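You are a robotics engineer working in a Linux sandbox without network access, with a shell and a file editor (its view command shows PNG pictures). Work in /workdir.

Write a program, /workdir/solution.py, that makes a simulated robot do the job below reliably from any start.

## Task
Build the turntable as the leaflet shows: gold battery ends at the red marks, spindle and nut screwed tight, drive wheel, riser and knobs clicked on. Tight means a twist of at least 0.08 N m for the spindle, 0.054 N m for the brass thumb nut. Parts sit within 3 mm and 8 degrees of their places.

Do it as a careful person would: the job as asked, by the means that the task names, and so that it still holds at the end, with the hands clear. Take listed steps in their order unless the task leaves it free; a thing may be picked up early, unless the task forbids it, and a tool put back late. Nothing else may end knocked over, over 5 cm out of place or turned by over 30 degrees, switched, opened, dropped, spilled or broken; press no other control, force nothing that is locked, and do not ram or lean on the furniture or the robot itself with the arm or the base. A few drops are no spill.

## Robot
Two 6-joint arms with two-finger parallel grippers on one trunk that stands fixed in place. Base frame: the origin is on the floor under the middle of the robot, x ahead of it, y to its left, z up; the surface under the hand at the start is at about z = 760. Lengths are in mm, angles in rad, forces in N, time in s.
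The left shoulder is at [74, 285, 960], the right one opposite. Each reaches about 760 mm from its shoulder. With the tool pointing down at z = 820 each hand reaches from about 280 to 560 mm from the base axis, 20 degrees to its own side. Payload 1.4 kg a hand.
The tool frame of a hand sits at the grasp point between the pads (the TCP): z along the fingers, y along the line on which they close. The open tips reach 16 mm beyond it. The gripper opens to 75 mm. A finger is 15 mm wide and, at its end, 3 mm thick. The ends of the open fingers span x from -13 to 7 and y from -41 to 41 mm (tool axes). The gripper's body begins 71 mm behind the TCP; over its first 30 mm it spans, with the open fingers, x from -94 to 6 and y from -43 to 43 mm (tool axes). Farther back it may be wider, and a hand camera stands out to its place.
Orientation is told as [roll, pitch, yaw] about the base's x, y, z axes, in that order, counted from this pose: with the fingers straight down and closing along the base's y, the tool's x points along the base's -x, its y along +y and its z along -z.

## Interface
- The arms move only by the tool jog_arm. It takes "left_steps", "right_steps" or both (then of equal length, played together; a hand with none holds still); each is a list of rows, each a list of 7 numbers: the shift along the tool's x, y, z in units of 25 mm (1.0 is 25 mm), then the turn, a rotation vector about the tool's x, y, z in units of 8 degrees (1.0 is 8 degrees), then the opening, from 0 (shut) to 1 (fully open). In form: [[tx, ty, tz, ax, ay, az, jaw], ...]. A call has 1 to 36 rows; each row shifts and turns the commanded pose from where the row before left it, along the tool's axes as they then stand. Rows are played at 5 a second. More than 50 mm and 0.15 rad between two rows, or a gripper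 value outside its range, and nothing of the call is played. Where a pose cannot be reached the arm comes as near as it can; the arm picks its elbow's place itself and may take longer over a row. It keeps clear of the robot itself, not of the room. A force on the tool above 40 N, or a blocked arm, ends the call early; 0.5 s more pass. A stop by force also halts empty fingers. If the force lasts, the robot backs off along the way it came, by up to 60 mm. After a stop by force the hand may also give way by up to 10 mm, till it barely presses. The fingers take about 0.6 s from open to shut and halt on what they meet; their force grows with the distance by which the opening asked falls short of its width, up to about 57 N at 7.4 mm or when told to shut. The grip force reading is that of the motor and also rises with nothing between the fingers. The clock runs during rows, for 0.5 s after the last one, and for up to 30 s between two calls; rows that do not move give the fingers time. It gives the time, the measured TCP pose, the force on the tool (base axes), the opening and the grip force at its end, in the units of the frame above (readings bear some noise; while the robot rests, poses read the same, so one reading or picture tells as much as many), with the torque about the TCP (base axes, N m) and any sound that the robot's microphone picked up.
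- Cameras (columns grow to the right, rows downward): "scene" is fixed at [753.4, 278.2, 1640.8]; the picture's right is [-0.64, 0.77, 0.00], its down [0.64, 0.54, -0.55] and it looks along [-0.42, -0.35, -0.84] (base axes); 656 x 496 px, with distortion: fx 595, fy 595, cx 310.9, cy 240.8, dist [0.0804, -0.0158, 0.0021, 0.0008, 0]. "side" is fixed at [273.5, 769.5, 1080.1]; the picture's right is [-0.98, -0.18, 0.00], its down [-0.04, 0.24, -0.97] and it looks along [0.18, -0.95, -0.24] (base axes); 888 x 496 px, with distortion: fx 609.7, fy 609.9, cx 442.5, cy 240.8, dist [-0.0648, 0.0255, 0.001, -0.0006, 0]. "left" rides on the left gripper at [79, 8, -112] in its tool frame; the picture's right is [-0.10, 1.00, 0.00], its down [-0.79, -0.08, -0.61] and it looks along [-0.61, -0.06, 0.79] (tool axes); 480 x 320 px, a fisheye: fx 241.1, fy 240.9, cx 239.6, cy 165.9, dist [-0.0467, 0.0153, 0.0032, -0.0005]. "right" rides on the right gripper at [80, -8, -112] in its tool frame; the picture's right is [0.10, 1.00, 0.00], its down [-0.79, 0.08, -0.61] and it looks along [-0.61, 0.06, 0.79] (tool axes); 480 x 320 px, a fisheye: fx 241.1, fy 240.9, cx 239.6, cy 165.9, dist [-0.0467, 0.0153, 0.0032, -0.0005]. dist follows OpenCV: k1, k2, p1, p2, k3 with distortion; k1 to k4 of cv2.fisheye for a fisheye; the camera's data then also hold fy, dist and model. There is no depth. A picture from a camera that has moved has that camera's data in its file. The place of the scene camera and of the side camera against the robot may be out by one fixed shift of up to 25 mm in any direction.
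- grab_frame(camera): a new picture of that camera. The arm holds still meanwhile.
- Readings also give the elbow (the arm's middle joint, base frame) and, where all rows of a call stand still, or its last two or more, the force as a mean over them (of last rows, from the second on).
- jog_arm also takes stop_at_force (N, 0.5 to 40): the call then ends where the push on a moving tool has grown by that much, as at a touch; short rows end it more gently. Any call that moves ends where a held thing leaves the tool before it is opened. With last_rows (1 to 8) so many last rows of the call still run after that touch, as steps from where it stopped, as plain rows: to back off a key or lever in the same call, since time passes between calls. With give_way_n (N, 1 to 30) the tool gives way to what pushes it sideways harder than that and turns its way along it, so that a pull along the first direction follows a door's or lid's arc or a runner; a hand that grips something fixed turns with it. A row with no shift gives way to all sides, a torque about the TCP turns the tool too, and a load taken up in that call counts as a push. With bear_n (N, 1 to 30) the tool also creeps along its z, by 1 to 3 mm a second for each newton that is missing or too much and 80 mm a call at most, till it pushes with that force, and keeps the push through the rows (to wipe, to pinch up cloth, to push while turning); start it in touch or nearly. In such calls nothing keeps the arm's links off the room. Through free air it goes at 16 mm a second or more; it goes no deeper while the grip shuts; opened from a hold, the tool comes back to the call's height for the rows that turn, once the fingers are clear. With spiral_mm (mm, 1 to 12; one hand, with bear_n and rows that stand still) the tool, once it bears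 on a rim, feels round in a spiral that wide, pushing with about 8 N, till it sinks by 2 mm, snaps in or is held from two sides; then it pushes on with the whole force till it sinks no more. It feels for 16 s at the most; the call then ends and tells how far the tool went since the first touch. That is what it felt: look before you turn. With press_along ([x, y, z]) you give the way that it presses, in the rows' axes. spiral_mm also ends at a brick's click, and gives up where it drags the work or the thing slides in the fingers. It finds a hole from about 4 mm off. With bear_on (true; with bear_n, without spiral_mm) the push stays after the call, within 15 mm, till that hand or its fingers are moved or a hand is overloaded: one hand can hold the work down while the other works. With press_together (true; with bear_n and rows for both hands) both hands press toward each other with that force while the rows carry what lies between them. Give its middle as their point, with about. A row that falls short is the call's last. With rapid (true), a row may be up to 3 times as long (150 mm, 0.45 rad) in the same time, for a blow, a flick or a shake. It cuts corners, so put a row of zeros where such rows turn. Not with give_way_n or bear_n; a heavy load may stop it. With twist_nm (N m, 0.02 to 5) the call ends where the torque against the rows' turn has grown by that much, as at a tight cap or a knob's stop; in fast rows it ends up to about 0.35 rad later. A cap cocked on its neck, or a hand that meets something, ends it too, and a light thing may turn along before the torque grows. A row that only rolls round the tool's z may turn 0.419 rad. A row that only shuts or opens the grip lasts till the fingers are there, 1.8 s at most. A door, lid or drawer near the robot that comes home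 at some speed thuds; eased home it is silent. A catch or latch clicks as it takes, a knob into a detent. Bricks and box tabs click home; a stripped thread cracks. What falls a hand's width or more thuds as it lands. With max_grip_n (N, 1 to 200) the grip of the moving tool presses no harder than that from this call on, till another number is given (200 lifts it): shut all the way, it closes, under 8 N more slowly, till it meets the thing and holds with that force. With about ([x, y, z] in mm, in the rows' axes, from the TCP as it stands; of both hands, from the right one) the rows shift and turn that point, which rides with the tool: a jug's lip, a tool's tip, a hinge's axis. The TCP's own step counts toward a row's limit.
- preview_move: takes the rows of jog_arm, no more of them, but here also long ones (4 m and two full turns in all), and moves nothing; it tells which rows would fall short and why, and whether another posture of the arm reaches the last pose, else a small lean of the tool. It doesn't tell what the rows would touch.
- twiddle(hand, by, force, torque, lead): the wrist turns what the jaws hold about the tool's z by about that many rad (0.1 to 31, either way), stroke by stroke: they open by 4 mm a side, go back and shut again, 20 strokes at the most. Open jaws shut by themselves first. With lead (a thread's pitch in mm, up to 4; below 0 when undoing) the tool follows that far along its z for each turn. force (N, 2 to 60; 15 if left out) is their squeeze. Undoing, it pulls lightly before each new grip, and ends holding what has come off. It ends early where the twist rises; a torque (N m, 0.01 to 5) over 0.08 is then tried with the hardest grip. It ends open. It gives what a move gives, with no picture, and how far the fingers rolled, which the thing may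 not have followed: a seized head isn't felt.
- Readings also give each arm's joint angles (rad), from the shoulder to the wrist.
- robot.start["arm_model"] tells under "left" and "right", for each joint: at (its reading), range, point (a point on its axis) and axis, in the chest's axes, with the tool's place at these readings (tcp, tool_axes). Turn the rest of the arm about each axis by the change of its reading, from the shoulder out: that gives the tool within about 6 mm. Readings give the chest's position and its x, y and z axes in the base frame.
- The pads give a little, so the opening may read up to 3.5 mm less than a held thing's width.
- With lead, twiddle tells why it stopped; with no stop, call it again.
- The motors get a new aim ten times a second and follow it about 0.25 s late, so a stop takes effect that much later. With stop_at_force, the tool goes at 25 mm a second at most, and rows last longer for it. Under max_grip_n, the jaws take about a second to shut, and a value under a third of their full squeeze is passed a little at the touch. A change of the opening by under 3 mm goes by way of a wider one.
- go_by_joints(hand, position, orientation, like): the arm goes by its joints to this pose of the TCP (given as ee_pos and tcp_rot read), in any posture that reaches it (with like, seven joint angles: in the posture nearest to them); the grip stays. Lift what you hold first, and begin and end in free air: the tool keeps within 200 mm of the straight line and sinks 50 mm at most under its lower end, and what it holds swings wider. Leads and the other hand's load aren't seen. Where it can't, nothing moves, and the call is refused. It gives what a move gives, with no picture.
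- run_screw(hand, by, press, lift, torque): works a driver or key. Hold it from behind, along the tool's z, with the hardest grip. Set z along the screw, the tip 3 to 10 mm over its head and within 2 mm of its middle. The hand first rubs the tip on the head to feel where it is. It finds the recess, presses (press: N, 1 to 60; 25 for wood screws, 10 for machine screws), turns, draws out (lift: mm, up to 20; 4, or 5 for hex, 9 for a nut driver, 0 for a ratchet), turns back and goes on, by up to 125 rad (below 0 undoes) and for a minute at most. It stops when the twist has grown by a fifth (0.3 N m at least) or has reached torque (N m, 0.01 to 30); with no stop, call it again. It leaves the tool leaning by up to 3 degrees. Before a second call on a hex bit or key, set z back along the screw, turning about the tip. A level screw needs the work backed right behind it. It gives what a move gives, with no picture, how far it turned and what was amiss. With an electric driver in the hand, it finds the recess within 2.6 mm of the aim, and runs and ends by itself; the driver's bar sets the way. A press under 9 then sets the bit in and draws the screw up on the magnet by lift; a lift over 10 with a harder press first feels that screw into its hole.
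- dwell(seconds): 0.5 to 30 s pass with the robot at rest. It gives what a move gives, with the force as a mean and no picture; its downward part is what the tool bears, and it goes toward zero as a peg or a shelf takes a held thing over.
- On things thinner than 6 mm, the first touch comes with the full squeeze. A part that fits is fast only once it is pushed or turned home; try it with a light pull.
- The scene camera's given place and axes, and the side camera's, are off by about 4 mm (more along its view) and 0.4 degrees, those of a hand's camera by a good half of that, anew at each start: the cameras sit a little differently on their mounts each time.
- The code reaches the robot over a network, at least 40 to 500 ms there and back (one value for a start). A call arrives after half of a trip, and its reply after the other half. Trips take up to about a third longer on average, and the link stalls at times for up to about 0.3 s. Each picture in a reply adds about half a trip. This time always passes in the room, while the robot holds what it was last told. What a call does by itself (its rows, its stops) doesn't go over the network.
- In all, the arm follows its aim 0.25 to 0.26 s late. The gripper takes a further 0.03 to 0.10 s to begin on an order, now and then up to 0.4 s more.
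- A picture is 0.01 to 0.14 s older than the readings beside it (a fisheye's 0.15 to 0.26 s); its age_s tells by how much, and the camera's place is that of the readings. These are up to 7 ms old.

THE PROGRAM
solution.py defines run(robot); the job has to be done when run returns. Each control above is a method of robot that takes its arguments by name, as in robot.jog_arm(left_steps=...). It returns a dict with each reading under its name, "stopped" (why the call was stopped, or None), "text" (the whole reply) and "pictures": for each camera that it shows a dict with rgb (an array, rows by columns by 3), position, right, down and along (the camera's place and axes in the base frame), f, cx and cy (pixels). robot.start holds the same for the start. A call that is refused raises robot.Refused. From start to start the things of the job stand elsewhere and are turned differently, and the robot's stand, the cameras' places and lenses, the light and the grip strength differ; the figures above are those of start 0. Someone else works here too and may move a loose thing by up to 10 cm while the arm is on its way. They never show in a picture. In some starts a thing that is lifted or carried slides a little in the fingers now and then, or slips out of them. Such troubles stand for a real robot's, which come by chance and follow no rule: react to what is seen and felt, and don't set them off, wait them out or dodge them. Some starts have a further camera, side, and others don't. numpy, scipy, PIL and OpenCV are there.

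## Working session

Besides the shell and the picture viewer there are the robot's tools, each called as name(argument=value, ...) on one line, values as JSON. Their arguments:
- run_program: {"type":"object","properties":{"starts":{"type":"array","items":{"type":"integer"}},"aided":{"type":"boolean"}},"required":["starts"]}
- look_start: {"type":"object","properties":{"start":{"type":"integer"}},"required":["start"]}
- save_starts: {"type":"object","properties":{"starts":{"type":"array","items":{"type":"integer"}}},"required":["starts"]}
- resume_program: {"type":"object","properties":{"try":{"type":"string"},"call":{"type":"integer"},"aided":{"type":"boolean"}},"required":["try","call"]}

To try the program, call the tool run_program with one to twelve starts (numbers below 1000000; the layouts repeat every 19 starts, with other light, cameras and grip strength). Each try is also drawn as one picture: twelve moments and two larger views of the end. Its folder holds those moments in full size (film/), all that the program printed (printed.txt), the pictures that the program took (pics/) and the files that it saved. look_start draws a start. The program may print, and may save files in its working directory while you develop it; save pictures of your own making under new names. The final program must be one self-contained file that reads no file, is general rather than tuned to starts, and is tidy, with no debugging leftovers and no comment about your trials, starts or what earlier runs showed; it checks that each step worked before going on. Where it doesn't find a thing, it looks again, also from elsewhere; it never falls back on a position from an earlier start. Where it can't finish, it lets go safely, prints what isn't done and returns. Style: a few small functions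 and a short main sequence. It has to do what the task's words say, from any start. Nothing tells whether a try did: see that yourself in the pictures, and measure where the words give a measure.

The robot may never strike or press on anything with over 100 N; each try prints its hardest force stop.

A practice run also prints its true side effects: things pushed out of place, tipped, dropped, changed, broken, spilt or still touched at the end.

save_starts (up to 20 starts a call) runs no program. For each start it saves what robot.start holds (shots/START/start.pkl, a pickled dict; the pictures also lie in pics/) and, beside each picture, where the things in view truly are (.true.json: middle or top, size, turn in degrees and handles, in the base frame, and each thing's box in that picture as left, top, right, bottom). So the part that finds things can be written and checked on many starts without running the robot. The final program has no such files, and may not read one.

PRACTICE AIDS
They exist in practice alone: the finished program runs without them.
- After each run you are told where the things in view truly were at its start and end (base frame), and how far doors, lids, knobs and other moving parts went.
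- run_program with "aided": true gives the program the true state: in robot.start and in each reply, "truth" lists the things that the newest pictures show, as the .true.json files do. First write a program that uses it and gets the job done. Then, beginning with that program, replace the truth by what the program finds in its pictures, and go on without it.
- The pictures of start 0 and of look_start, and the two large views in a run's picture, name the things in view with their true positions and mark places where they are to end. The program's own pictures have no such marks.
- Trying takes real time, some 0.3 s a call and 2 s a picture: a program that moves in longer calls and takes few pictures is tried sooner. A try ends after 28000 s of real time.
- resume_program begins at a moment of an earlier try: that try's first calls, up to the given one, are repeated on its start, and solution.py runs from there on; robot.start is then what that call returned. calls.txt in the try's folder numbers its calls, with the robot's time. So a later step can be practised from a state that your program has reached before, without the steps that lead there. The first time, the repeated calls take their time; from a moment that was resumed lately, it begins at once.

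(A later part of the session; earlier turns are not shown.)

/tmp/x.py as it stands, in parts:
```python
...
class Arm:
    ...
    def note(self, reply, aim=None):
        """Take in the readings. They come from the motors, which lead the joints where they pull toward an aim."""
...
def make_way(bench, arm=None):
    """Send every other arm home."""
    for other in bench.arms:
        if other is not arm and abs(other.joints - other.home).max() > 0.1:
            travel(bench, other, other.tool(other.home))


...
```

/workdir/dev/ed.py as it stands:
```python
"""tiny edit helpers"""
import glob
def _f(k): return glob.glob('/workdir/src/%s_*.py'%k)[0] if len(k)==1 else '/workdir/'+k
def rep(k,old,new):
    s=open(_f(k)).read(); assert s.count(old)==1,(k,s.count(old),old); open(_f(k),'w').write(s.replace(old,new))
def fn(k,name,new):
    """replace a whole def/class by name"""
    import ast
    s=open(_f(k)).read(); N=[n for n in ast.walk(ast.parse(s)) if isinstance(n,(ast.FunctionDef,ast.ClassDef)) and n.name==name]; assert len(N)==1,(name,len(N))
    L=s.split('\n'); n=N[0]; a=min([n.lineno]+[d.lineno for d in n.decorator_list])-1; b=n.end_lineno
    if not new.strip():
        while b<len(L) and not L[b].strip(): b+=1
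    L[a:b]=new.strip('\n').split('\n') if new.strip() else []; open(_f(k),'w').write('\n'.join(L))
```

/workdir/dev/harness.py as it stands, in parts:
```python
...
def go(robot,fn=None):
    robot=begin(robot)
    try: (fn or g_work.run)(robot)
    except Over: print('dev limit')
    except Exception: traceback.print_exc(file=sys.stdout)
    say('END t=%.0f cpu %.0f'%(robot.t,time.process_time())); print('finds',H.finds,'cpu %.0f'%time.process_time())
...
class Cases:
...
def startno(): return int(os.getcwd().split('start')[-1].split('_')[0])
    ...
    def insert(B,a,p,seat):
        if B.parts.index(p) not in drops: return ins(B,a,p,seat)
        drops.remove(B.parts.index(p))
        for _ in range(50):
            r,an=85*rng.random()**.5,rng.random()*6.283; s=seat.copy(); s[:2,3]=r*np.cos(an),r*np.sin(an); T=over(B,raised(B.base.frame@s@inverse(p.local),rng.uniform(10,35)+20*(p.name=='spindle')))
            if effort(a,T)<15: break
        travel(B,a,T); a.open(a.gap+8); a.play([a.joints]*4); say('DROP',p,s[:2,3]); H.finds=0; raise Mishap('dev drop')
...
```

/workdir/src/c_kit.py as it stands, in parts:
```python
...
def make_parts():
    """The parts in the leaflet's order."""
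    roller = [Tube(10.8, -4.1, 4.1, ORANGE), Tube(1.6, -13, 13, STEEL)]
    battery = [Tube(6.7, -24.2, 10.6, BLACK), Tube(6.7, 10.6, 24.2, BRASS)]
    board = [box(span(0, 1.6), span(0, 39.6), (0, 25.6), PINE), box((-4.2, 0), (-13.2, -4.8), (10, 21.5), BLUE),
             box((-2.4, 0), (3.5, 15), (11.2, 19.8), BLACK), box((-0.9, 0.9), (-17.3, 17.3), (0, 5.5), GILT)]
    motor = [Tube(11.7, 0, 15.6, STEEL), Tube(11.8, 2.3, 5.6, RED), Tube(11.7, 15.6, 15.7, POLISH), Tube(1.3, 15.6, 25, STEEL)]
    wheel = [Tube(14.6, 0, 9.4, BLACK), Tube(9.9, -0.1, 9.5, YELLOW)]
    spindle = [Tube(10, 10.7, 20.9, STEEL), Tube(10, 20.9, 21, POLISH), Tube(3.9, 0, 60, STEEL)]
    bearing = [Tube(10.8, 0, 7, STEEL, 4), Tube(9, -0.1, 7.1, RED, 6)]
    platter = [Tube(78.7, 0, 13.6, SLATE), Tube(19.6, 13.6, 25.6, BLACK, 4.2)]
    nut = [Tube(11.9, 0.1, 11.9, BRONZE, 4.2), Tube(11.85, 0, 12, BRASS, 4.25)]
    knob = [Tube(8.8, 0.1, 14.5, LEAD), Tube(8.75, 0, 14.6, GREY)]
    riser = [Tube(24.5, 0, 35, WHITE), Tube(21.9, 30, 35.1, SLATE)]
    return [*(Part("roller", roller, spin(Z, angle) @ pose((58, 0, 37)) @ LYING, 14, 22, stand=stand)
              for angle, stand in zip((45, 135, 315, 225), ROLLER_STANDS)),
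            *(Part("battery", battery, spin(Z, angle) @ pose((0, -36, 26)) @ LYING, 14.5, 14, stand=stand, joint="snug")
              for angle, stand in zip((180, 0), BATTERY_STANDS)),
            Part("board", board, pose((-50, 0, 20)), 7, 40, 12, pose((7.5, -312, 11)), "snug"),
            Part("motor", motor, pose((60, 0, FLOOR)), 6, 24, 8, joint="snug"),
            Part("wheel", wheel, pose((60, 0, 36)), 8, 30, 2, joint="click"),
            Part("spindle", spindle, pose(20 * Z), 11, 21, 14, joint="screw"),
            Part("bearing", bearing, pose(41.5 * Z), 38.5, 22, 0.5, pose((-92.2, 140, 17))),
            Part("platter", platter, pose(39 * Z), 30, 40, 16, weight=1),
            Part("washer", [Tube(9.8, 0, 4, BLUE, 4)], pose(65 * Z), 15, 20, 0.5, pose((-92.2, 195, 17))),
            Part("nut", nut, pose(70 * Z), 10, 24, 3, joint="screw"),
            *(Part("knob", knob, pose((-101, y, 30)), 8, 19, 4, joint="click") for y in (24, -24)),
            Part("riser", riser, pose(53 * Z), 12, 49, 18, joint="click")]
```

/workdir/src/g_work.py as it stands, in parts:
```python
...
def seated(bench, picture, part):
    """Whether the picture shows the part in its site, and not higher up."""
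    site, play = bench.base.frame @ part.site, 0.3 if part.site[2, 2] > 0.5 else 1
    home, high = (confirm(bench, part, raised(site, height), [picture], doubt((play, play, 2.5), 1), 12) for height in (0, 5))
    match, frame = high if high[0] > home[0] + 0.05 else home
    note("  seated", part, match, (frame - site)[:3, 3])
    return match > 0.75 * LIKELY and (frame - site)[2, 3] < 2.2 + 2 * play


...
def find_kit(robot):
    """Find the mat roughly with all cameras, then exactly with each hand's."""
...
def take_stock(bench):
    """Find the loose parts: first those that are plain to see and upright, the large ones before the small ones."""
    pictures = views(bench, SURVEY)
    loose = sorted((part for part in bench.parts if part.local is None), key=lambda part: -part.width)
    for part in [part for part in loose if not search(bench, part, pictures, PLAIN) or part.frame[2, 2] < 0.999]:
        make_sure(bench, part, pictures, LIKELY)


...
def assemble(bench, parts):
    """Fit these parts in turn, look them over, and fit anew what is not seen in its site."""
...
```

run_program(starts=[151,134,130,119])

```text
start 151: the program ran to its end; ended at 323 s after 188 calls; force stops 0; side effects: none; picture: runs/030_start151/film.png
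truly, at the start (base frame, mm): roller middle [532.0, -92.0, 783.0], turned -90.0 degrees; roller middle [532.0, -148.0, 783.0], turned -90.0 degrees; roller middle [532.0, -204.0, 783.0], turned -90.0 degrees; roller middle [532.0, -260.0, 783.0], turned -90.0 degrees; battery middle [378.0, -91.0, 779.0], turned -90.0 degrees; battery middle [378.0, -143.0, 779.0], turned -90.0 degrees; circuit board middle [456.0, -262.0, 784.0], turned -90.0 degrees; motor middle [300.0, -14.0, 772.0], turned 57.0 degrees; ball bearing middle [358.0, 190.0, 780.0], turned -90.0 degrees; turntable platter middle [432.0, 369.0, 782.0], turned 12.0 degrees; spacer washer middle [358.0, 245.0, 779.0], turned -90.0 degrees; drive wheel middle [475.0, -140.0, 774.0], turned 59.0 degrees; spindle middle [418.0, -196.0, 799.0], turned 106.0 degrees; brass thumb nut middle [292.0, 311.0, 766.0], turned 43.0 degrees; display riser middle [284.0, 441.0, 777.0], turned 96.0 degrees; control knob middle [333.0, -193.0, 776.0], turned -48.0 degrees
truly, at the end (base frame, mm): roller middle [508.0, 91.0, 797.0], turned -45.0 degrees; roller middle [426.0, 91.0, 797.0], turned 45.0 degrees; roller middle [508.0, 9.0, 797.0], turned -135.0 degrees; roller middle [532.0, -260.0, 783.0], turned -90.0 degrees; battery middle [378.0, -91.0, 779.0], turned -90.0 degrees; battery middle [378.0, -143.0, 779.0], turned -90.0 degrees; circuit board middle [456.0, -262.0, 784.0], turned -90.0 degrees; motor middle [300.0, -14.0, 772.0], turned 57.0 degrees; ball bearing middle [358.0, 190.0, 780.0], turned -90.0 degrees; turntable platter middle [432.0, 369.0, 782.0], turned 12.0 degrees; spacer washer middle [358.0, 245.0, 779.0], turned -90.0 degrees; drive wheel middle [475.0, -140.0, 774.0],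 turned 59.0 degrees; spindle middle [418.0, -196.0, 799.0], turned 106.0 degrees; brass thumb nut middle [292.0, 311.0, 766.0], turned 43.0 degrees; display riser middle [284.0, 441.0, 777.0], turned 96.0 degrees; control knob middle [333.0, -193.0, 776.0], turned -48.0 degrees
finds 1 cpu 141

start 134: the program ran to its end; ended at 238 s after 118 calls; force stops 0; side effects: none; picture: runs/030_start134/film.png
truly, at the start (base frame, mm): roller middle [482.0, -92.0, 783.0], turned -90.0 degrees; roller middle [482.0, -148.0, 783.0], turned -90.0 degrees; roller middle [482.0, -204.0, 783.0], turned -90.0 degrees; roller middle [482.0, -260.0, 783.0], turned -90.0 degrees; battery middle [328.0, -91.0, 779.0], turned -90.0 degrees; battery middle [328.0, -143.0, 779.0], turned -90.0 degrees; circuit board middle [406.0, -262.0, 784.0], turned -90.0 degrees; motor middle [229.0, -94.0, 772.0], turned 18.0 degrees; ball bearing middle [308.0, 190.0, 780.0], turned -90.0 degrees; turntable platter middle [430.0, 260.0, 782.0], turned -90.0 degrees; spacer washer middle [308.0, 245.0, 779.0], turned -90.0 degrees; drive wheel middle [389.0, -145.0, 774.0], turned -56.0 degrees; spindle middle [375.0, -240.0, 799.0], turned -87.0 degrees; brass thumb nut middle [228.0, 144.0, 766.0], turned -74.0 degrees; display riser middle [236.0, 315.0, 777.0], turned 77.0 degrees; control knob middle [270.0, -225.0, 767.0], turned 142.0 degrees
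truly, at the end (base frame, mm): roller middle [458.0, 91.0, 797.0], turned -45.0 degrees; roller middle [376.0, 91.0, 797.0], turned 45.0 degrees; roller middle [458.0, 9.0, 797.0], turned -135.0 degrees; roller middle [482.0, -260.0, 783.0], turned -90.0 degrees; battery middle [328.0, -91.0, 779.0], turned -90.0 degrees; battery middle [328.0, -143.0, 779.0], turned -90.0 degrees; circuit board middle [406.0, -262.0, 784.0], turned -90.0 degrees; motor middle [229.0, -94.0, 772.0], turned 18.0 degrees; ball bearing middle [308.0, 190.0, 780.0], turned -90.0 degrees; turntable platter middle [430.0, 260.0, 782.0], turned -90.0 degrees; spacer washer middle [308.0, 245.0, 779.0], turned -90.0 degrees; drive wheel middle [389.0, -145.0, 774.0], turned -56.0 degrees; spindle middle [375.0, -240.0, 799.0], turned -87.0 degrees; brass thumb nut middle [228.0, 144.0, 766.0], turned -74.0 degrees; display riser middle [236.0, 315.0, 777.0], turned 77.0 degrees; control knob middle [270.0, -225.0, 767.0], turned 142.0 degrees
finds 0 cpu 158

start 130: the program ran to its end; ended at 326 s after 137 calls; force stops 0; side effects: none; picture: runs/030_start130/film.png
truly, at the start (base frame, mm): roller middle [532.0, -42.0, 783.0], turned -90.0 degrees; roller middle [532.0, -98.0, 783.0], turned -90.0 degrees; roller middle [532.0, -154.0, 783.0], turned -90.0 degrees; roller middle [532.0, -210.0, 783.0], turned -90.0 degrees; battery middle [378.0, -41.0, 779.0], turned -90.0 degrees; battery middle [378.0, -93.0, 779.0], turned -90.0 degrees; circuit board middle [456.0, -212.0, 784.0], turned -90.0 degrees; motor middle [284.0, -224.0, 772.0], turned 175.0 degrees; ball bearing middle [358.0, 240.0, 780.0], turned -90.0 degrees; turntable platter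 middle [480.0, 310.0, 782.0], turned -90.0 degrees; spacer washer middle [358.0, 295.0, 779.0], turned -90.0 degrees; drive wheel middle [472.0, -90.0, 774.0], turned -57.0 degrees; spindle middle [425.0, -173.0, 799.0], turned -5.0 degrees; brass thumb nut middle [278.0, 285.0, 766.0], turned -127.0 degrees; display riser middle [363.0, 467.0, 783.0], turned 62.0 degrees; control knob middle [282.0, -110.0, 767.0], turned -37.0 degrees
truly, at the end (base frame, mm): roller middle [508.0, 141.0, 797.0], turned -45.0 degrees; roller middle [425.0, 141.0, 797.0], turned 45.0 degrees; roller middle [507.0, 59.0, 797.0], turned -135.0 degrees; roller middle [532.0, -210.0, 783.0], turned -90.0 degrees; battery middle [378.0, -41.0, 779.0], turned -90.0 degrees; battery middle [378.0, -93.0, 779.0], turned -90.0 degrees; circuit board middle [456.0, -212.0, 784.0], turned -90.0 degrees; motor middle [284.0, -224.0, 772.0], turned 175.0 degrees; ball bearing middle [358.0, 240.0, 780.0], turned -90.0 degrees; turntable platter middle [480.0, 310.0, 782.0], turned -90.0 degrees; spacer washer middle [358.0, 295.0, 779.0], turned -90.0 degrees; drive wheel middle [472.0, -90.0, 774.0], turned -57.0 degrees; spindle middle [425.0, -173.0, 799.0], turned -5.0 degrees; brass thumb nut middle [278.0, 285.0, 766.0], turned -127.0 degrees; display riser middle [363.0, 467.0, 783.0], turned 62.0 degrees; control knob middle [282.0, -110.0, 767.0], turned -37.0 degrees
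finds 0 cpu 242

start 119: the program ran to its end; ended at 258 s after 128 calls; force stops 0; side effects: none; picture: runs/030_start119/film.png
truly, at the start (base frame, mm): roller middle [632.0, -142.0, 783.0], turned -90.0 degrees; roller middle [632.0, -198.0, 783.0], turned -90.0 degrees; roller middle [632.0, -254.0, 783.0], turned -90.0 degrees; roller middle [632.0, -310.0, 783.0], turned -90.0 degrees; battery middle [478.0, -141.0, 779.0], turned -90.0 degrees; battery middle [478.0, -193.0, 779.0], turned -90.0 degrees; circuit board middle [556.0, -312.0, 784.0], turned -90.0 degrees; motor middle [394.0, -108.0, 772.0], turned -49.0 degrees; ball bearing middle [458.0, 140.0, 780.0], turned -90.0 degrees; turntable platter middle [580.0, 210.0, 782.0], turned -90.0 degrees; spacer washer middle [458.0, 195.0, 779.0], turned -90.0 degrees; drive wheel middle [558.0, -197.0, 774.0], turned -90.0 degrees; spindle middle [535.0, -264.0, 799.0], turned -108.0 degrees; brass thumb nut middle [385.0, 288.0, 766.0], turned -61.0 degrees; display riser middle [514.0, 368.0, 783.0], turned -148.0 degrees; control knob middle [405.0, -162.0, 767.0], turned 70.0 degrees
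truly, at the end (base frame, mm): roller middle [608.0, 41.0, 797.0], turned -45.0 degrees; roller middle [526.0, 41.0, 797.0], turned -135.0 degrees; roller middle [608.0, -41.0, 797.0], turned -135.0 degrees; roller middle [632.0, -310.0, 783.0], turned -90.0 degrees; battery middle [478.0, -141.0, 779.0], turned -90.0 degrees; battery middle [478.0, -193.0, 779.0], turned -90.0 degrees; circuit board middle [556.0, -312.0, 784.0], turned -90.0 degrees; motor middle [394.0, -108.0, 772.0], turned -49.0 degrees; ball bearing middle [458.0, 140.0, 780.0], turned -90.0 degrees; turntable platter middle [580.0, 210.0, 782.0], turned -90.0 degrees; spacer washer middle [458.0, 195.0, 779.0], turned -90.0 degrees; drive wheel middle [558.0, -197.0, 774.0], turned -90.0 degrees; spindle middle [535.0, -264.0, 799.0], turned -108.0 degrees; brass thumb nut middle [385.0, 288.0, 766.0], turned -61.0 degrees; display riser middle [514.0, 368.0, 783.0], turned -148.0 degrees; control knob middle [405.0, -162.0, 767.0], turned 70.0 degrees
finds 0 cpu 148
```

```bash
cd /workdir; for d in runs/030_*; do echo $d; grep -v "look \|settle\|SEARCH\|shut\|  spot\|press " $d/notes.txt | cut -c1-110; done
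```

```text
runs/030_start119
#46 PLAN roller 0 right (40, 0) base (41, 45) t=147
#55   inhand 1.44 1.43 62 [0.,0.,0.1,0.2,-0.2,0.1] 20.80
#57   inhand 1.44 1.44 61 [0.,0.,0.1,0.8,-0.8,0.2] 20.80
#65 DIP roller 0 [0.,0.] [-0.4,0.8,-2.7]
#69 PRESSED [1.,0.3,0.7]
#72   seated roller 1.39 [0.5,0.,-0.6]
#72 PLAN roller 1 right (27, 0) base (32, -45) t=185
#81   inhand 1.25 1.14 72 [-0.,0.,0.1,0.1,0.1,0.] 20.80
#85   inhand 1.25 1.14 72 [-0.,0.,0.1,0.4,0.4,0.2] 20.80
#93 DIP roller 0 [0.,0.] [-1.8,-0.9,-4.2]
#97 PRESSED [0.7,-0.1,0.6]
#100   seated roller 1.29 [0.3,0.2,-0.9]
#100 PLAN roller 2 right (25, 0) base (32, -45) t=217
#109   inhand 1.23 1.21 63 [0.,0.,0.3,-0.3,-0.3,-0.2] 20.80
#112   inhand 1.23 1.19 62 [0.,0.,0.1,-0.3,-0.3,-0.1] 20.80
#119 DIP roller 0 [0.,0.] [-0.7,-0.,-3.9]
#122 PRESSED [1.,0.2,0.3]
#125   seated roller 1.34 [0.1,-0.4,-1.]
#127   seated roller 1.39 [0.4,0.3,-0.7]
#127   seated roller 1.27 [-0.2,0.4,-0.5]
#127   seated roller 1.27 [-0.,0.,-1.1]
#128 END t=258 cpu 148
runs/030_start130
#56   hole 0.06 1.02
#56   hole -0.28 1.00
#56   hole 0.50 1.05
#56   hole -0.55 0.92
#56 PLAN roller 0 left (32, 0) base (27, 45) t=202
#72   inhand 1.43 1.43 65 [-0.,-0.,0.3,-0.5,0.5,-0.1] 20.60
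#74   inhand 1.36 1.30 66 [-0.,-0.,0.3,-0.6,0.6,-0.2] 20.60
#75 DIP roller 0 [0.,0.] [0.1,0.3,-5.]
#78 PRESSED [0.4,-1.5,0.1]
#81   seated roller 1.36 [0.3,0.3,-1.2]
#81 PLAN roller 1 right (18, 0) base (25, 135) t=238
#91   inhand 1.31 1.32 60 [0.,-0.,-0.,2.,2.,1.] 20.90
#93   inhand 1.31 1.34 61 [0.,-0.,-0.,1.5,1.5,0.7] 20.90
#101 DIP roller 0 [0.,0.] [-0.3,-1.1,-5.7]
#105 PRESSED [0.8,-1.,0.2]
#108   seated roller 1.37 [-1.,1.2,-1.5]
#108 PLAN roller 2 right (14, 0) base (22, -45) t=278
#117   inhand 1.16 1.19 59 [-0.,0.,0.2,-0.9,-1.,-0.5] 20.60
#119   inhand 1.15 1.17 61 [-0.,0.,0.1,-0.3,-0.3,-0.2] 20.60
#127 DIP roller 0 [0.,0.] [-0.4,0.5,-3.6]
#130 PRESSED [1.,-1.1,0.2]
#133   seated roller 1.33 [0.5,-0.3,-2.]
#136   seated roller 1.38 [0.4,0.3,-1.6]
#136   seated roller 1.25 [-0.4,0.3,-1.8]
#136   seated roller 1.30 [0.2,-0.2,-2.2]
#137 END t=326 cpu 242
runs/030_start134
#42 PLAN roller 0 left (25, 0) base (18, 45) t=114
#56   inhand 1.34 1.35 53 [0.,0.,0.1,1.8,-1.8,0.4] 20.50
#58   inhand 1.31 1.32 55 [0.1,0.,0.,3.2,-3.2,0.8] 20.50
#61 DIP roller 0 [0.,0.] [-0.2,1.,-4.4]
#64 PRESSED [0.6,-0.1,0.2]
#67   seated roller 1.32 [0.2,0.3,-0.8]
#67 PLAN roller 1 right (10, 0) base (14, 135) t=155
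#81   inhand 1.20 1.19 60 [-0.,0.1,0.1,2.1,2.1,0.5] 20.70
#83   inhand 1.23 1.23 59 [-0.,0.,0.1,1.4,1.4,0.4] 20.70
#85 DIP roller 0 [0.,0.] [-1.2,-0.4,-4.]
#88 PRESSED [1.6,-0.6,0.2]
#91   seated roller 1.34 [-0.3,0.2,-1.4]
#91 PLAN roller 2 right (10, 0) base (14, -45) t=191
#100   inhand 1.30 1.30 56 [0.,-0.,-0.,-0.1,-0.1,-0.] 20.70
#102   inhand 1.26 1.26 57 [0.,-0.,-0.2,0.3,0.3,0.1] 20.70
#108 DIP roller 0 [0.,0.] [0.8,-1.9,-3.5]
#111 PRESSED [2.1,0.4,0.3]
#114   seated roller 1.39 [0.7,-0.4,-1.2]
#117   seated roller 0.91 [0.,0.,0.]
#117   seated roller 1.21 [-0.3,-0.4,-2.7]
#117   seated roller 1.23 [0.3,-0.5,-1.4]
#118 END t=238 cpu 158
runs/030_start151
#46   hole -0.05 1.01
#46   hole -0.37 0.99
#46   hole 0.44 0.20
#46   hole -0.61 1.01
#46 PLAN roller 0 left (32, -4) base (27, 41) t=121
#56   inhand 1.35 1.32 60 [-0.,0.,0.1,1.4,-1.7,0.3] 20.90
#58   inhand 1.39 1.33 62 [-0.,0.,0.1,1.2,-1.4,0.3] 20.90
#63 DIP roller 0 [0.,0.] [2.3,1.4,-2.8]
#65   rub [1.6,0.8,-3.2]
#73   inhand 1.38 1.32 65 [-0.,0.,0.1,0.8,-1.,0.2] 20.90
#75 DIP roller 1 [-0.9,-0.6] [-0.9,-0.4,-3.1]
#79 PRESSED [2.7,10.3,0.4]
#82 PRESSED [1.4,10.4,0.4]
#85 PRESSED [0.9,10.2,0.6]
#85   MISHAP in push_home it does not go home
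#87 FIND roller t=181
#95 PLAN roller 0 left (10, 41) base (10, 41) t=196
#108   inhand 1.21 1.23 62 [-0.,-0.,-0.1,-1.3,1.5,-0.4] 20.90
#110   inhand 1.17 1.16 58 [0.,-0.,-0.4,-3.1,3.6,-0.9] 20.90
#117 DIP roller 0 [0.,0.] [0.7,0.8,-3.7]
#120 PRESSED [1.,-2.1,0.2]
#123   seated roller 1.34 [0.7,0.1,-2.1]
#123 PLAN roller 1 right (14, -4) base (14, 131) t=230
#139   inhand 1.25 1.30 55 [-0.,0.,-0.1,1.5,1.3,0.4] 20.70
#141   inhand 1.18 1.23 58 [-0.,0.,0.1,2.7,2.3,0.7] 20.70
#146 DIP roller 0 [0.,0.] [-0.5,-0.5,-4.]
#150 PRESSED [1.1,2.3,0.2]
#153 PRESSED [1.5,2.2,0.1]
#156 PRESSED [0.8,2.,0.1]
#159   seated roller 1.36 [-0.7,0.6,-1.1]
#159 PLAN roller 2 right (10, -4) base (22, -49) t=282
#168   inhand 1.37 1.34 57 [0.,0.,0.2,-2.3,-2.,-1.1] 20.70
#171   inhand 1.42 1.34 58 [0.,-0.,-0.1,0.3,0.3,0.2] 20.70
#178 DIP roller 0 [0.,0.] [-1.4,-1.8,-4.1]
#182 PRESSED [0.7,-0.6,0.2]
#185   seated roller 1.37 [0.6,-0.6,-1.5]
#187   seated roller 1.36 [0.8,0.5,-2.]
#187   seated roller 1.28 [-0.5,0.7,-1.8]
#187   seated roller 1.36 [0.4,-0.4,-2.5]
#188 END t=323 cpu 141
```

```bash
cd /workdir; cat runs/02[2-9]_*/notes.txt runs/030_*/notes.txt | grep "  seated" | python -c "
import sys,re,numpy as np,collections
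D=collections.defaultdict(list)
for l in sys.stdin:
    m=re.match(r'#\d+\s+seated (\w+) (\S+) \[(.*)\]',l)
    if m: D[m[1]].append([float(m[2]),*map(float,m[3].split(','))])
for k,v in D.items():
    v=np.array([x for x in v if len(x)==4]); r=np.hypot(v[:,1],v[:,2]); print(k,len(v),'match',np.sort(v[:,0])[:4],'lat',np.sort(r)[-4:].round(1),'z',np.sort(v[:,3])[-4:],np.median(v[:,3]))
"
```

```text
roller 272 match [0.91 0.91 0.91 0.91] lat [1.6 1.6 1.6 1.7] z [0.9 1.  1.5 3.2] -1.3
battery 126 match [0.69 0.82 0.89 0.95] lat [2.  2.  2.1 2.3] z [6.  6.5 6.5 6.9] 0.5
board 65 match [0.36 0.37 0.4  0.43] lat [0.6 0.6 0.6 0.7] z [3.2 3.8 4.  5.4] 0.0
motor 61 match [0.6  0.61 0.64 0.65] lat [0.4 0.4 0.4 0.6] z [0.7 1.1 1.1 1.2] 0.0
wheel 56 match [0.79 0.93 1.03 1.03] lat [0.5 0.5 0.6 0.8] z [1.1 1.2 1.6 2.5] 0.0
spindle 62 match [0.45 0.48 0.5  0.55] lat [0.6 0.6 0.6 0.7] z [5.  5.  5.  5.2] 0.5
bearing 52 match [0.72 0.78 0.78 0.81] lat [0.4 0.4 0.5 0.5] z [1.  1.  1.3 1.7] -0.15000000000000002
platter 49 match [0.93 0.94 0.95 0.96] lat [0.8 1.1 1.2 1.4] z [0.6 0.6 0.8 0.9] 0.3
washer 49 match [0.91 0.91 0.91 0.91] lat [0.3 0.3 0.4 0.5] z [0.7 0.7 0.8 1.8] 0.0
nut 47 match [0.91 0.91 0.91 0.91] lat [0.5 0.5 0.5 0.6] z [0.  0.  0.  0.2] -0.1
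knob 93 match [0.73 0.89 0.91 0.91] lat [0.6 0.6 0.7 0.8] z [1.5 1.7 2.3 5.7] -0.1
riser 45 match [1.07 1.1  1.12 1.12] lat [0.4 0.5 0.5 0.9] z [-0.2 -0.2 -0.1 -0.1] -0.5
```

```bash
cd /workdir/dev; python - <<'E'
from ed import *
rep('c','@ LYING, 14, 22, stand=stand)','@ LYING, 12.5, 22, stand=stand)')
rep('g','''    note("  seated", part, match, (frame - site)[:3, 3])
    return match > 0.75 * LIKELY and (frame - site)[2, 3] < 2.2 + 2 * play''','''    x, y, z = (frame - site)[:3, 3]
    note("  seated", part, match, (frame - site)[:3, 3])
    return match > 0.75 * LIKELY and np.hypot(x, y) < 3 and z < 2.2 + 2 * play''')
E
cat > /workdir/solution.py <<'E'
import sys; sys.path.insert(0,'/workdir/dev')
from harness import *
rng=np.random.default_rng(startno()); dip0=g_work.dip; done=set()
def dip(arm,part,mouth):
    if id(part) not in done: done.add(id(part)); mouth[:3,3]+=mouth[:3,2]*rng.choice([-3,3])
    return dip0(arm,part,mouth)
g_work.dip=dip
def some(robot):
    B=find_kit(robot); take_stock(B); assemble(B,B.parts[:4]); make_way(B)
def run(robot): go(robot,some)
E
```

```text
(no output)
```

run_program(starts=[151,134,144,119])

```text
start 151: the program ran to its end; ended at 331 s after 207 calls; force stops 0; side effects: none; picture: runs/031_start151/film.png
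truly, at the start (base frame, mm): roller middle [532.0, -92.0, 783.0], turned -90.0 degrees; roller middle [532.0, -148.0, 783.0], turned -90.0 degrees; roller middle [532.0, -204.0, 783.0], turned -90.0 degrees; roller middle [532.0, -260.0, 783.0], turned -90.0 degrees; battery middle [378.0, -91.0, 779.0], turned -90.0 degrees; battery middle [378.0, -143.0, 779.0], turned -90.0 degrees; circuit board middle [456.0, -262.0, 784.0], turned -90.0 degrees; motor middle [300.0, -14.0, 772.0], turned 57.0 degrees; ball bearing middle [358.0, 190.0, 780.0], turned -90.0 degrees; turntable platter middle [432.0, 369.0, 782.0], turned 12.0 degrees; spacer washer middle [358.0, 245.0, 779.0], turned -90.0 degrees; drive wheel middle [475.0, -140.0, 774.0], turned 59.0 degrees; spindle middle [418.0, -196.0, 799.0], turned 106.0 degrees; brass thumb nut middle [292.0, 311.0, 766.0], turned 43.0 degrees; display riser middle [284.0, 441.0, 777.0], turned 96.0 degrees; control knob middle [333.0, -193.0, 776.0], turned -48.0 degrees
truly, at the end (base frame, mm): roller middle [507.0, 91.0, 797.0], turned -45.0 degrees; roller middle [426.0, 91.0, 797.0], turned 45.0 degrees; roller middle [508.0, 9.0, 797.0], turned -135.0 degrees; roller middle [426.0, 8.0, 797.0], turned -45.0 degrees; battery middle [378.0, -91.0, 779.0], turned -90.0 degrees; battery middle [378.0, -143.0, 779.0], turned -90.0 degrees; circuit board middle [456.0, -262.0, 784.0], turned -90.0 degrees; motor middle [300.0, -14.0, 772.0], turned 57.0 degrees; ball bearing middle [358.0, 190.0, 780.0], turned -90.0 degrees; turntable platter middle [432.0, 369.0, 782.0], turned 12.0 degrees; spacer washer middle [358.0, 245.0, 779.0], turned -90.0 degrees; drive wheel middle [475.0, -140.0, 774.0], turned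 59.0 degrees; spindle middle [418.0, -196.0, 799.0], turned 106.0 degrees; brass thumb nut middle [292.0, 311.0, 766.0], turned 43.0 degrees; display riser middle [284.0, 441.0, 777.0], turned 96.0 degrees; control knob middle [333.0, -193.0, 776.0], turned -48.0 degrees
finds 0 cpu 85

start 134: the program ran to its end; ended at 304 s after 182 calls; force stops 0; side effects: none; picture: runs/031_start134/film.png
truly, at the start (base frame, mm): roller middle [482.0, -92.0, 783.0], turned -90.0 degrees; roller middle [482.0, -148.0, 783.0], turned -90.0 degrees; roller middle [482.0, -204.0, 783.0], turned -90.0 degrees; roller middle [482.0, -260.0, 783.0], turned -90.0 degrees; battery middle [328.0, -91.0, 779.0], turned -90.0 degrees; battery middle [328.0, -143.0, 779.0], turned -90.0 degrees; circuit board middle [406.0, -262.0, 784.0], turned -90.0 degrees; motor middle [229.0, -94.0, 772.0], turned 18.0 degrees; ball bearing middle [308.0, 190.0, 780.0], turned -90.0 degrees; turntable platter middle [430.0, 260.0, 782.0], turned -90.0 degrees; spacer washer middle [308.0, 245.0, 779.0], turned -90.0 degrees; drive wheel middle [389.0, -145.0, 774.0], turned -56.0 degrees; spindle middle [375.0, -240.0, 799.0], turned -87.0 degrees; brass thumb nut middle [228.0, 144.0, 766.0], turned -74.0 degrees; display riser middle [236.0, 315.0, 777.0], turned 77.0 degrees; control knob middle [270.0, -225.0, 767.0], turned 142.0 degrees
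truly, at the end (base frame, mm): roller middle [458.0, 91.0, 797.0], turned -45.0 degrees; roller middle [376.0, 91.0, 797.0], turned 45.0 degrees; roller middle [459.0, 9.0, 797.0], turned -134.0 degrees; roller middle [377.0, 9.0, 797.0], turned -45.0 degrees; battery middle [328.0, -91.0, 779.0], turned -90.0 degrees; battery middle [328.0, -143.0, 779.0], turned -90.0 degrees; circuit board middle [406.0, -262.0, 784.0], turned -90.0 degrees; motor middle [229.0, -94.0, 772.0], turned 18.0 degrees; ball bearing middle [308.0, 190.0, 780.0], turned -90.0 degrees; turntable platter middle [430.0, 260.0, 782.0], turned -90.0 degrees; spacer washer middle [308.0, 245.0, 779.0], turned -90.0 degrees; drive wheel middle [389.0, -145.0, 774.0], turned -56.0 degrees; spindle middle [375.0, -240.0, 799.0], turned -87.0 degrees; brass thumb nut middle [228.0, 144.0, 766.0], turned -74.0 degrees; display riser middle [236.0, 315.0, 777.0], turned 77.0 degrees; control knob middle [270.0, -225.0, 767.0], turned 142.0 degrees
finds 0 cpu 105

start 144: the program ran to its end; ended at 403 s after 226 calls; force stops 0; side effects: none; picture: runs/031_start144/film.png
truly, at the start (base frame, mm): roller middle [532.0, -42.0, 783.0], turned -90.0 degrees; roller middle [532.0, -98.0, 783.0], turned -90.0 degrees; roller middle [532.0, -154.0, 783.0], turned -90.0 degrees; roller middle [532.0, -210.0, 783.0], turned -90.0 degrees; battery middle [378.0, -41.0, 779.0], turned -90.0 degrees; battery middle [378.0, -93.0, 779.0], turned -90.0 degrees; circuit board middle [456.0, -212.0, 784.0], turned -90.0 degrees; motor middle [278.0, -107.0, 772.0], turned -35.0 degrees; ball bearing middle [358.0, 240.0, 780.0], turned -90.0 degrees; turntable platter middle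 [480.0, 310.0, 782.0], turned -90.0 degrees; spacer washer middle [358.0, 295.0, 779.0], turned -90.0 degrees; drive wheel middle [458.0, -97.0, 774.0], turned -90.0 degrees; spindle middle [489.0, -172.0, 799.0], turned -90.0 degrees; brass thumb nut middle [288.0, 300.0, 766.0], turned -139.0 degrees; display riser middle [424.0, 436.0, 786.0], turned 81.0 degrees; control knob middle [401.0, -147.0, 776.0], turned 122.0 degrees
truly, at the end (base frame, mm): roller middle [508.0, 141.0, 797.0], turned -45.0 degrees; roller middle [426.0, 141.0, 797.0], turned 46.0 degrees; roller middle [508.0, 59.0, 797.0], turned -135.0 degrees; roller middle [426.0, 59.0, 797.0], turned -44.0 degrees; battery middle [378.0, -41.0, 779.0], turned -90.0 degrees; battery middle [378.0, -93.0, 779.0], turned -90.0 degrees; circuit board middle [456.0, -212.0, 784.0], turned -90.0 degrees; motor middle [278.0, -107.0, 772.0], turned -35.0 degrees; ball bearing middle [358.0, 240.0, 780.0], turned -90.0 degrees; turntable platter middle [480.0, 310.0, 782.0], turned -90.0 degrees; spacer washer middle [358.0, 295.0, 779.0], turned -90.0 degrees; drive wheel middle [458.0, -97.0, 774.0], turned -90.0 degrees; spindle middle [489.0, -172.0, 799.0], turned -90.0 degrees; brass thumb nut middle [288.0, 300.0, 766.0], turned -139.0 degrees; display riser middle [424.0, 436.0, 786.0], turned 81.0 degrees; control knob middle [401.0, -147.0, 776.0], turned 122.0 degrees
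finds 0 cpu 109

start 119: the program ran to its end; ended at 490 s after 340 calls; force stops 0; side effects: none; picture: runs/031_start119/film.png
truly, at the start (base frame, mm): roller middle [632.0, -142.0, 783.0], turned -90.0 degrees; roller middle [632.0, -198.0, 783.0], turned -90.0 degrees; roller middle [632.0, -254.0, 783.0], turned -90.0 degrees; roller middle [632.0, -310.0, 783.0], turned -90.0 degrees; battery middle [478.0, -141.0, 779.0], turned -90.0 degrees; battery middle [478.0, -193.0, 779.0], turned -90.0 degrees; circuit board middle [556.0, -312.0, 784.0], turned -90.0 degrees; motor middle [394.0, -108.0, 772.0], turned -49.0 degrees; ball bearing middle [458.0, 140.0, 780.0], turned -90.0 degrees; turntable platter middle [580.0, 210.0, 782.0], turned -90.0 degrees; spacer washer middle [458.0, 195.0, 779.0], turned -90.0 degrees; drive wheel middle [558.0, -197.0, 774.0], turned -90.0 degrees; spindle middle [535.0, -264.0, 799.0], turned -108.0 degrees; brass thumb nut middle [385.0, 288.0, 766.0], turned -61.0 degrees; display riser middle [514.0, 368.0, 783.0], turned -148.0 degrees; control knob middle [405.0, -162.0, 767.0], turned 70.0 degrees
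truly, at the end (base frame, mm): roller middle [608.0, 41.0, 797.0], turned -45.0 degrees; roller middle [526.0, 41.0, 797.0], turned -135.0 degrees; roller middle [608.0, -41.0, 797.0], turned -135.0 degrees; roller middle [526.0, -42.0, 797.0], turned -45.0 degrees; battery middle [478.0, -141.0, 779.0], turned -90.0 degrees; battery middle [478.0, -193.0, 779.0], turned -90.0 degrees; circuit board middle [556.0, -312.0, 784.0], turned -90.0 degrees; motor middle [394.0, -108.0, 772.0], turned -49.0 degrees; ball bearing middle [458.0, 140.0, 780.0], turned -90.0 degrees; turntable platter middle [580.0, 210.0, 782.0], turned -90.0 degrees; spacer washer middle [458.0, 195.0, 779.0], turned -90.0 degrees; drive wheel middle [558.0, -197.0, 774.0], turned -90.0 degrees; spindle middle [535.0, -264.0, 799.0], turned -108.0 degrees; brass thumb nut middle [385.0, 288.0, 766.0], turned -61.0 degrees; display riser middle [514.0, 368.0, 783.0], turned -148.0 degrees; control knob middle [405.0, -162.0, 767.0], turned 70.0 degrees
finds 0 cpu 101
```

```bash
cd /workdir; for d in runs/031_*; do echo $d; grep "DIP\|rub\|PRESSED\|SLID\|MISH" $d/notes.txt | sed 's/#[0-9]* *//; s/roller //' | tr '\n' ' ' | sed 's/DIP 0 /\n DIP 0 /g'; echo; done
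```

```text
runs/031_start119

 DIP 0 [0.,0.] [1.5,-0.,-0.3] rub [1.6,0.2,0.] rub [1.3,0.6,0.1] rub [0.5,-0.3,-0.8] rub [1.1,0.1,-0.3] DIP 1 [-1.1,-0.2] [-1.,2.1,-1.5] rub [-0.3,2.7,-7.5] PRESSED [1.6,3.,0.8] PRESSED [0.5,-1.1,1.1] 
 DIP 0 [0.,0.] [0.5,-0.6,-0.7] rub [1.8,-0.9,-0.6] rub [1.3,-1.2,-0.6] rub [1.1,-0.1,-1.4] rub [2.5,-2.1,-0.9] DIP 1 [-0.7,1.] [-0.5,2.7,-1.3] rub [1.6,0.3,-1.] rub [1.1,0.6,-1.] rub [0.5,1.2,-1.3] rub [0.8,0.7,-1.] DIP 2 [-1.,-0.] [-0.5,1.,-0.5] rub [0.6,1.5,-0.7] rub [1.5,0.4,-0.5] rub [0.8,2.,-0.7] rub [0.6,1.7,-1.3] DIP 3 [-1.3,-1.] [-1.6,1.1,-0.7] rub [0.2,1.9,-0.1] rub [1.,0.9,-0.5] rub [0.7,0.9,-0.3] rub [1.7,1.3,-0.9] DIP 4 [-0.8,-2.] [-0.9,-1.6,-1.] rub [0.3,0.7,-0.7] rub [0.2,0.9,-0.7] rub [0.4,1.1,-1.3] rub [1.7,2.4,-1.3] DIP 5 [1.2,-0.7] [1.1,1.2,-0.8] rub [0.6,0.9,-0.9] rub [-0.1,0.8,-1.5] rub [-0.2,0.8,-1.4] rub [-0.5,0.4,-1.6] DIP 6 [1.6,-2.6] [1.2,-0.6,-1.6] rub [-8.3,-7.1,-15.2] DIP 7 [-0.8,-1.9] [-0.3,-0.8,-0.6] rub [1.1,0.7,-0.8] rub [1.3,0.9,-0.6] rub [1.3,0.6,-0.4] rub [1.6,2.5,-1.1] DIP 8 [1.4,-3.4] [0.7,-2.6,-3.5] PRESSED [4.1,-0.9,0.8] 
 DIP 0 [0.,0.] [1.2,-0.9,0.9] rub [0.7,0.1,1.3] rub [0.4,0.4,0.9] rub [0.7,-0.,0.8] rub [1.5,-1.3,0.7] DIP 1 [-1.,0.6] [-1.2,-0.1,-2.4] PRESSED [1.4,-1.2,0.5] 
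 DIP 0 [0.,0.] [0.5,0.2,0.8] rub [0.9,0.2,1.2] rub [0.4,0.8,0.8] rub [0.2,0.6,0.5] rub [-0.,0.6,0.5] DIP 1 [-0.9,-0.8] [-0.1,-1.3,-4.3] PRESSED [0.7,-1.1,0.6] 
runs/031_start134

 DIP 0 [0.,0.] [-1.4,-0.2,-4.7] PRESSED [0.7,-1.8,0.4] 
 DIP 0 [0.,0.] [0.7,-0.6,1.5] rub [1.,-0.6,1.5] rub [1.1,-0.8,1.8] rub [0.9,-1.,1.4] rub [1.1,-0.9,1.1] DIP 1 [-0.8,0.7] [-0.5,-0.1,-4.7] PRESSED [0.8,-1.1,0.2] 
 DIP 0 [0.,0.] [-0.1,1.8,1.7] rub [0.7,0.7,1.5] rub [0.9,0.2,1.7] rub [0.7,0.6,1.5] rub [0.6,0.6,1.4] DIP 1 [0.,-1.] [-0.1,-0.7,-3.4] PRESSED [0.3,-0.4,0.] 
 DIP 0 [0.,0.] [0.3,0.5,1.5] rub [1.3,-0.3,1.] rub [0.7,0.1,1.] rub [0.8,0.6,1.3] rub [0.6,0.2,1.3] DIP 1 [-0.9,-1.] [1.,-0.6,-1.3] rub [1.6,0.7,-9.8] PRESSED [1.5,-0.9,0.5] 
runs/031_start144

 DIP 0 [0.,0.] [2.,1.3,1.2] rub [1.3,0.3,1.2] rub [0.7,0.3,0.7] rub [0.7,1.,1.2] rub [0.8,1.1,1.1] DIP 1 [-1.,-0.8] [-0.5,-0.9,-3.5] PRESSED [0.5,-0.8,0.5] 
 DIP 0 [0.,0.] [1.1,-0.,1.5] rub [0.7,-0.6,1.2] rub [0.6,-0.4,1.9] rub [0.6,-0.5,1.5] rub [1.,-0.5,1.4] DIP 1 [-1.2,0.3] [-0.8,1.2,-0.5] rub [0.5,-1.,-7.8] PRESSED [0.3,-0.5,0.6] 
 DIP 0 [0.,0.] [1.1,1.8,2.6] rub [0.6,0.8,2.2] rub [1.1,0.6,2.4] rub [1.,0.2,1.7] rub [0.9,0.,2.] DIP 1 [-0.4,-1.] [0.7,-0.2,-1.5] rub [-2.3,-1.7,-6.6] PRESSED [1.5,-1.,0.4] 
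 DIP 0 [0.,0.] [1.2,0.6,1.4] rub [1.,1.2,1.6] rub [0.8,1.5,1.1] rub [0.9,1.2,1.6] rub [0.3,0.8,1.6] DIP 1 [-1.,-0.5] [-1.,0.7,-4.6] PRESSED [0.4,0.1,0.5] 
runs/031_start151

 DIP 0 [0.,0.] [0.2,0.,-0.8] rub [-3.6,1.7,-7.7] PRESSED [1.5,-1.4,0.3] 
 DIP 0 [0.,0.] [0.3,0.7,1.2] rub [-0.1,0.7,1.] rub [0.7,0.,1.1] rub [0.6,-0.3,1.2] rub [1.9,-1.6,0.9] DIP 1 [-0.1,-1.] [-0.8,-1.8,-6.] PRESSED [0.9,-0.1,0.7] 
 DIP 0 [0.,0.] [0.8,-0.1,1.6] rub [0.4,0.2,1.3] rub [-0.,0.4,1.2] rub [-0.,0.,1.3] rub [0.,-0.2,1.1] DIP 1 [-1.1,0.5] [-2.9,0.1,-4.7] PRESSED [3.1,-0.7,0.6] 
 DIP 0 [0.,0.] [0.3,0.1,1.2] rub [0.8,0.,1.1] rub [0.7,-0.2,0.7] rub [0.6,-0.1,0.6] rub [0.9,0.3,0.7] DIP 1 [-1.1,-0.8] [-0.3,-0.8,-2.7] PRESSED [1.6,-1.7,0.3] 
```

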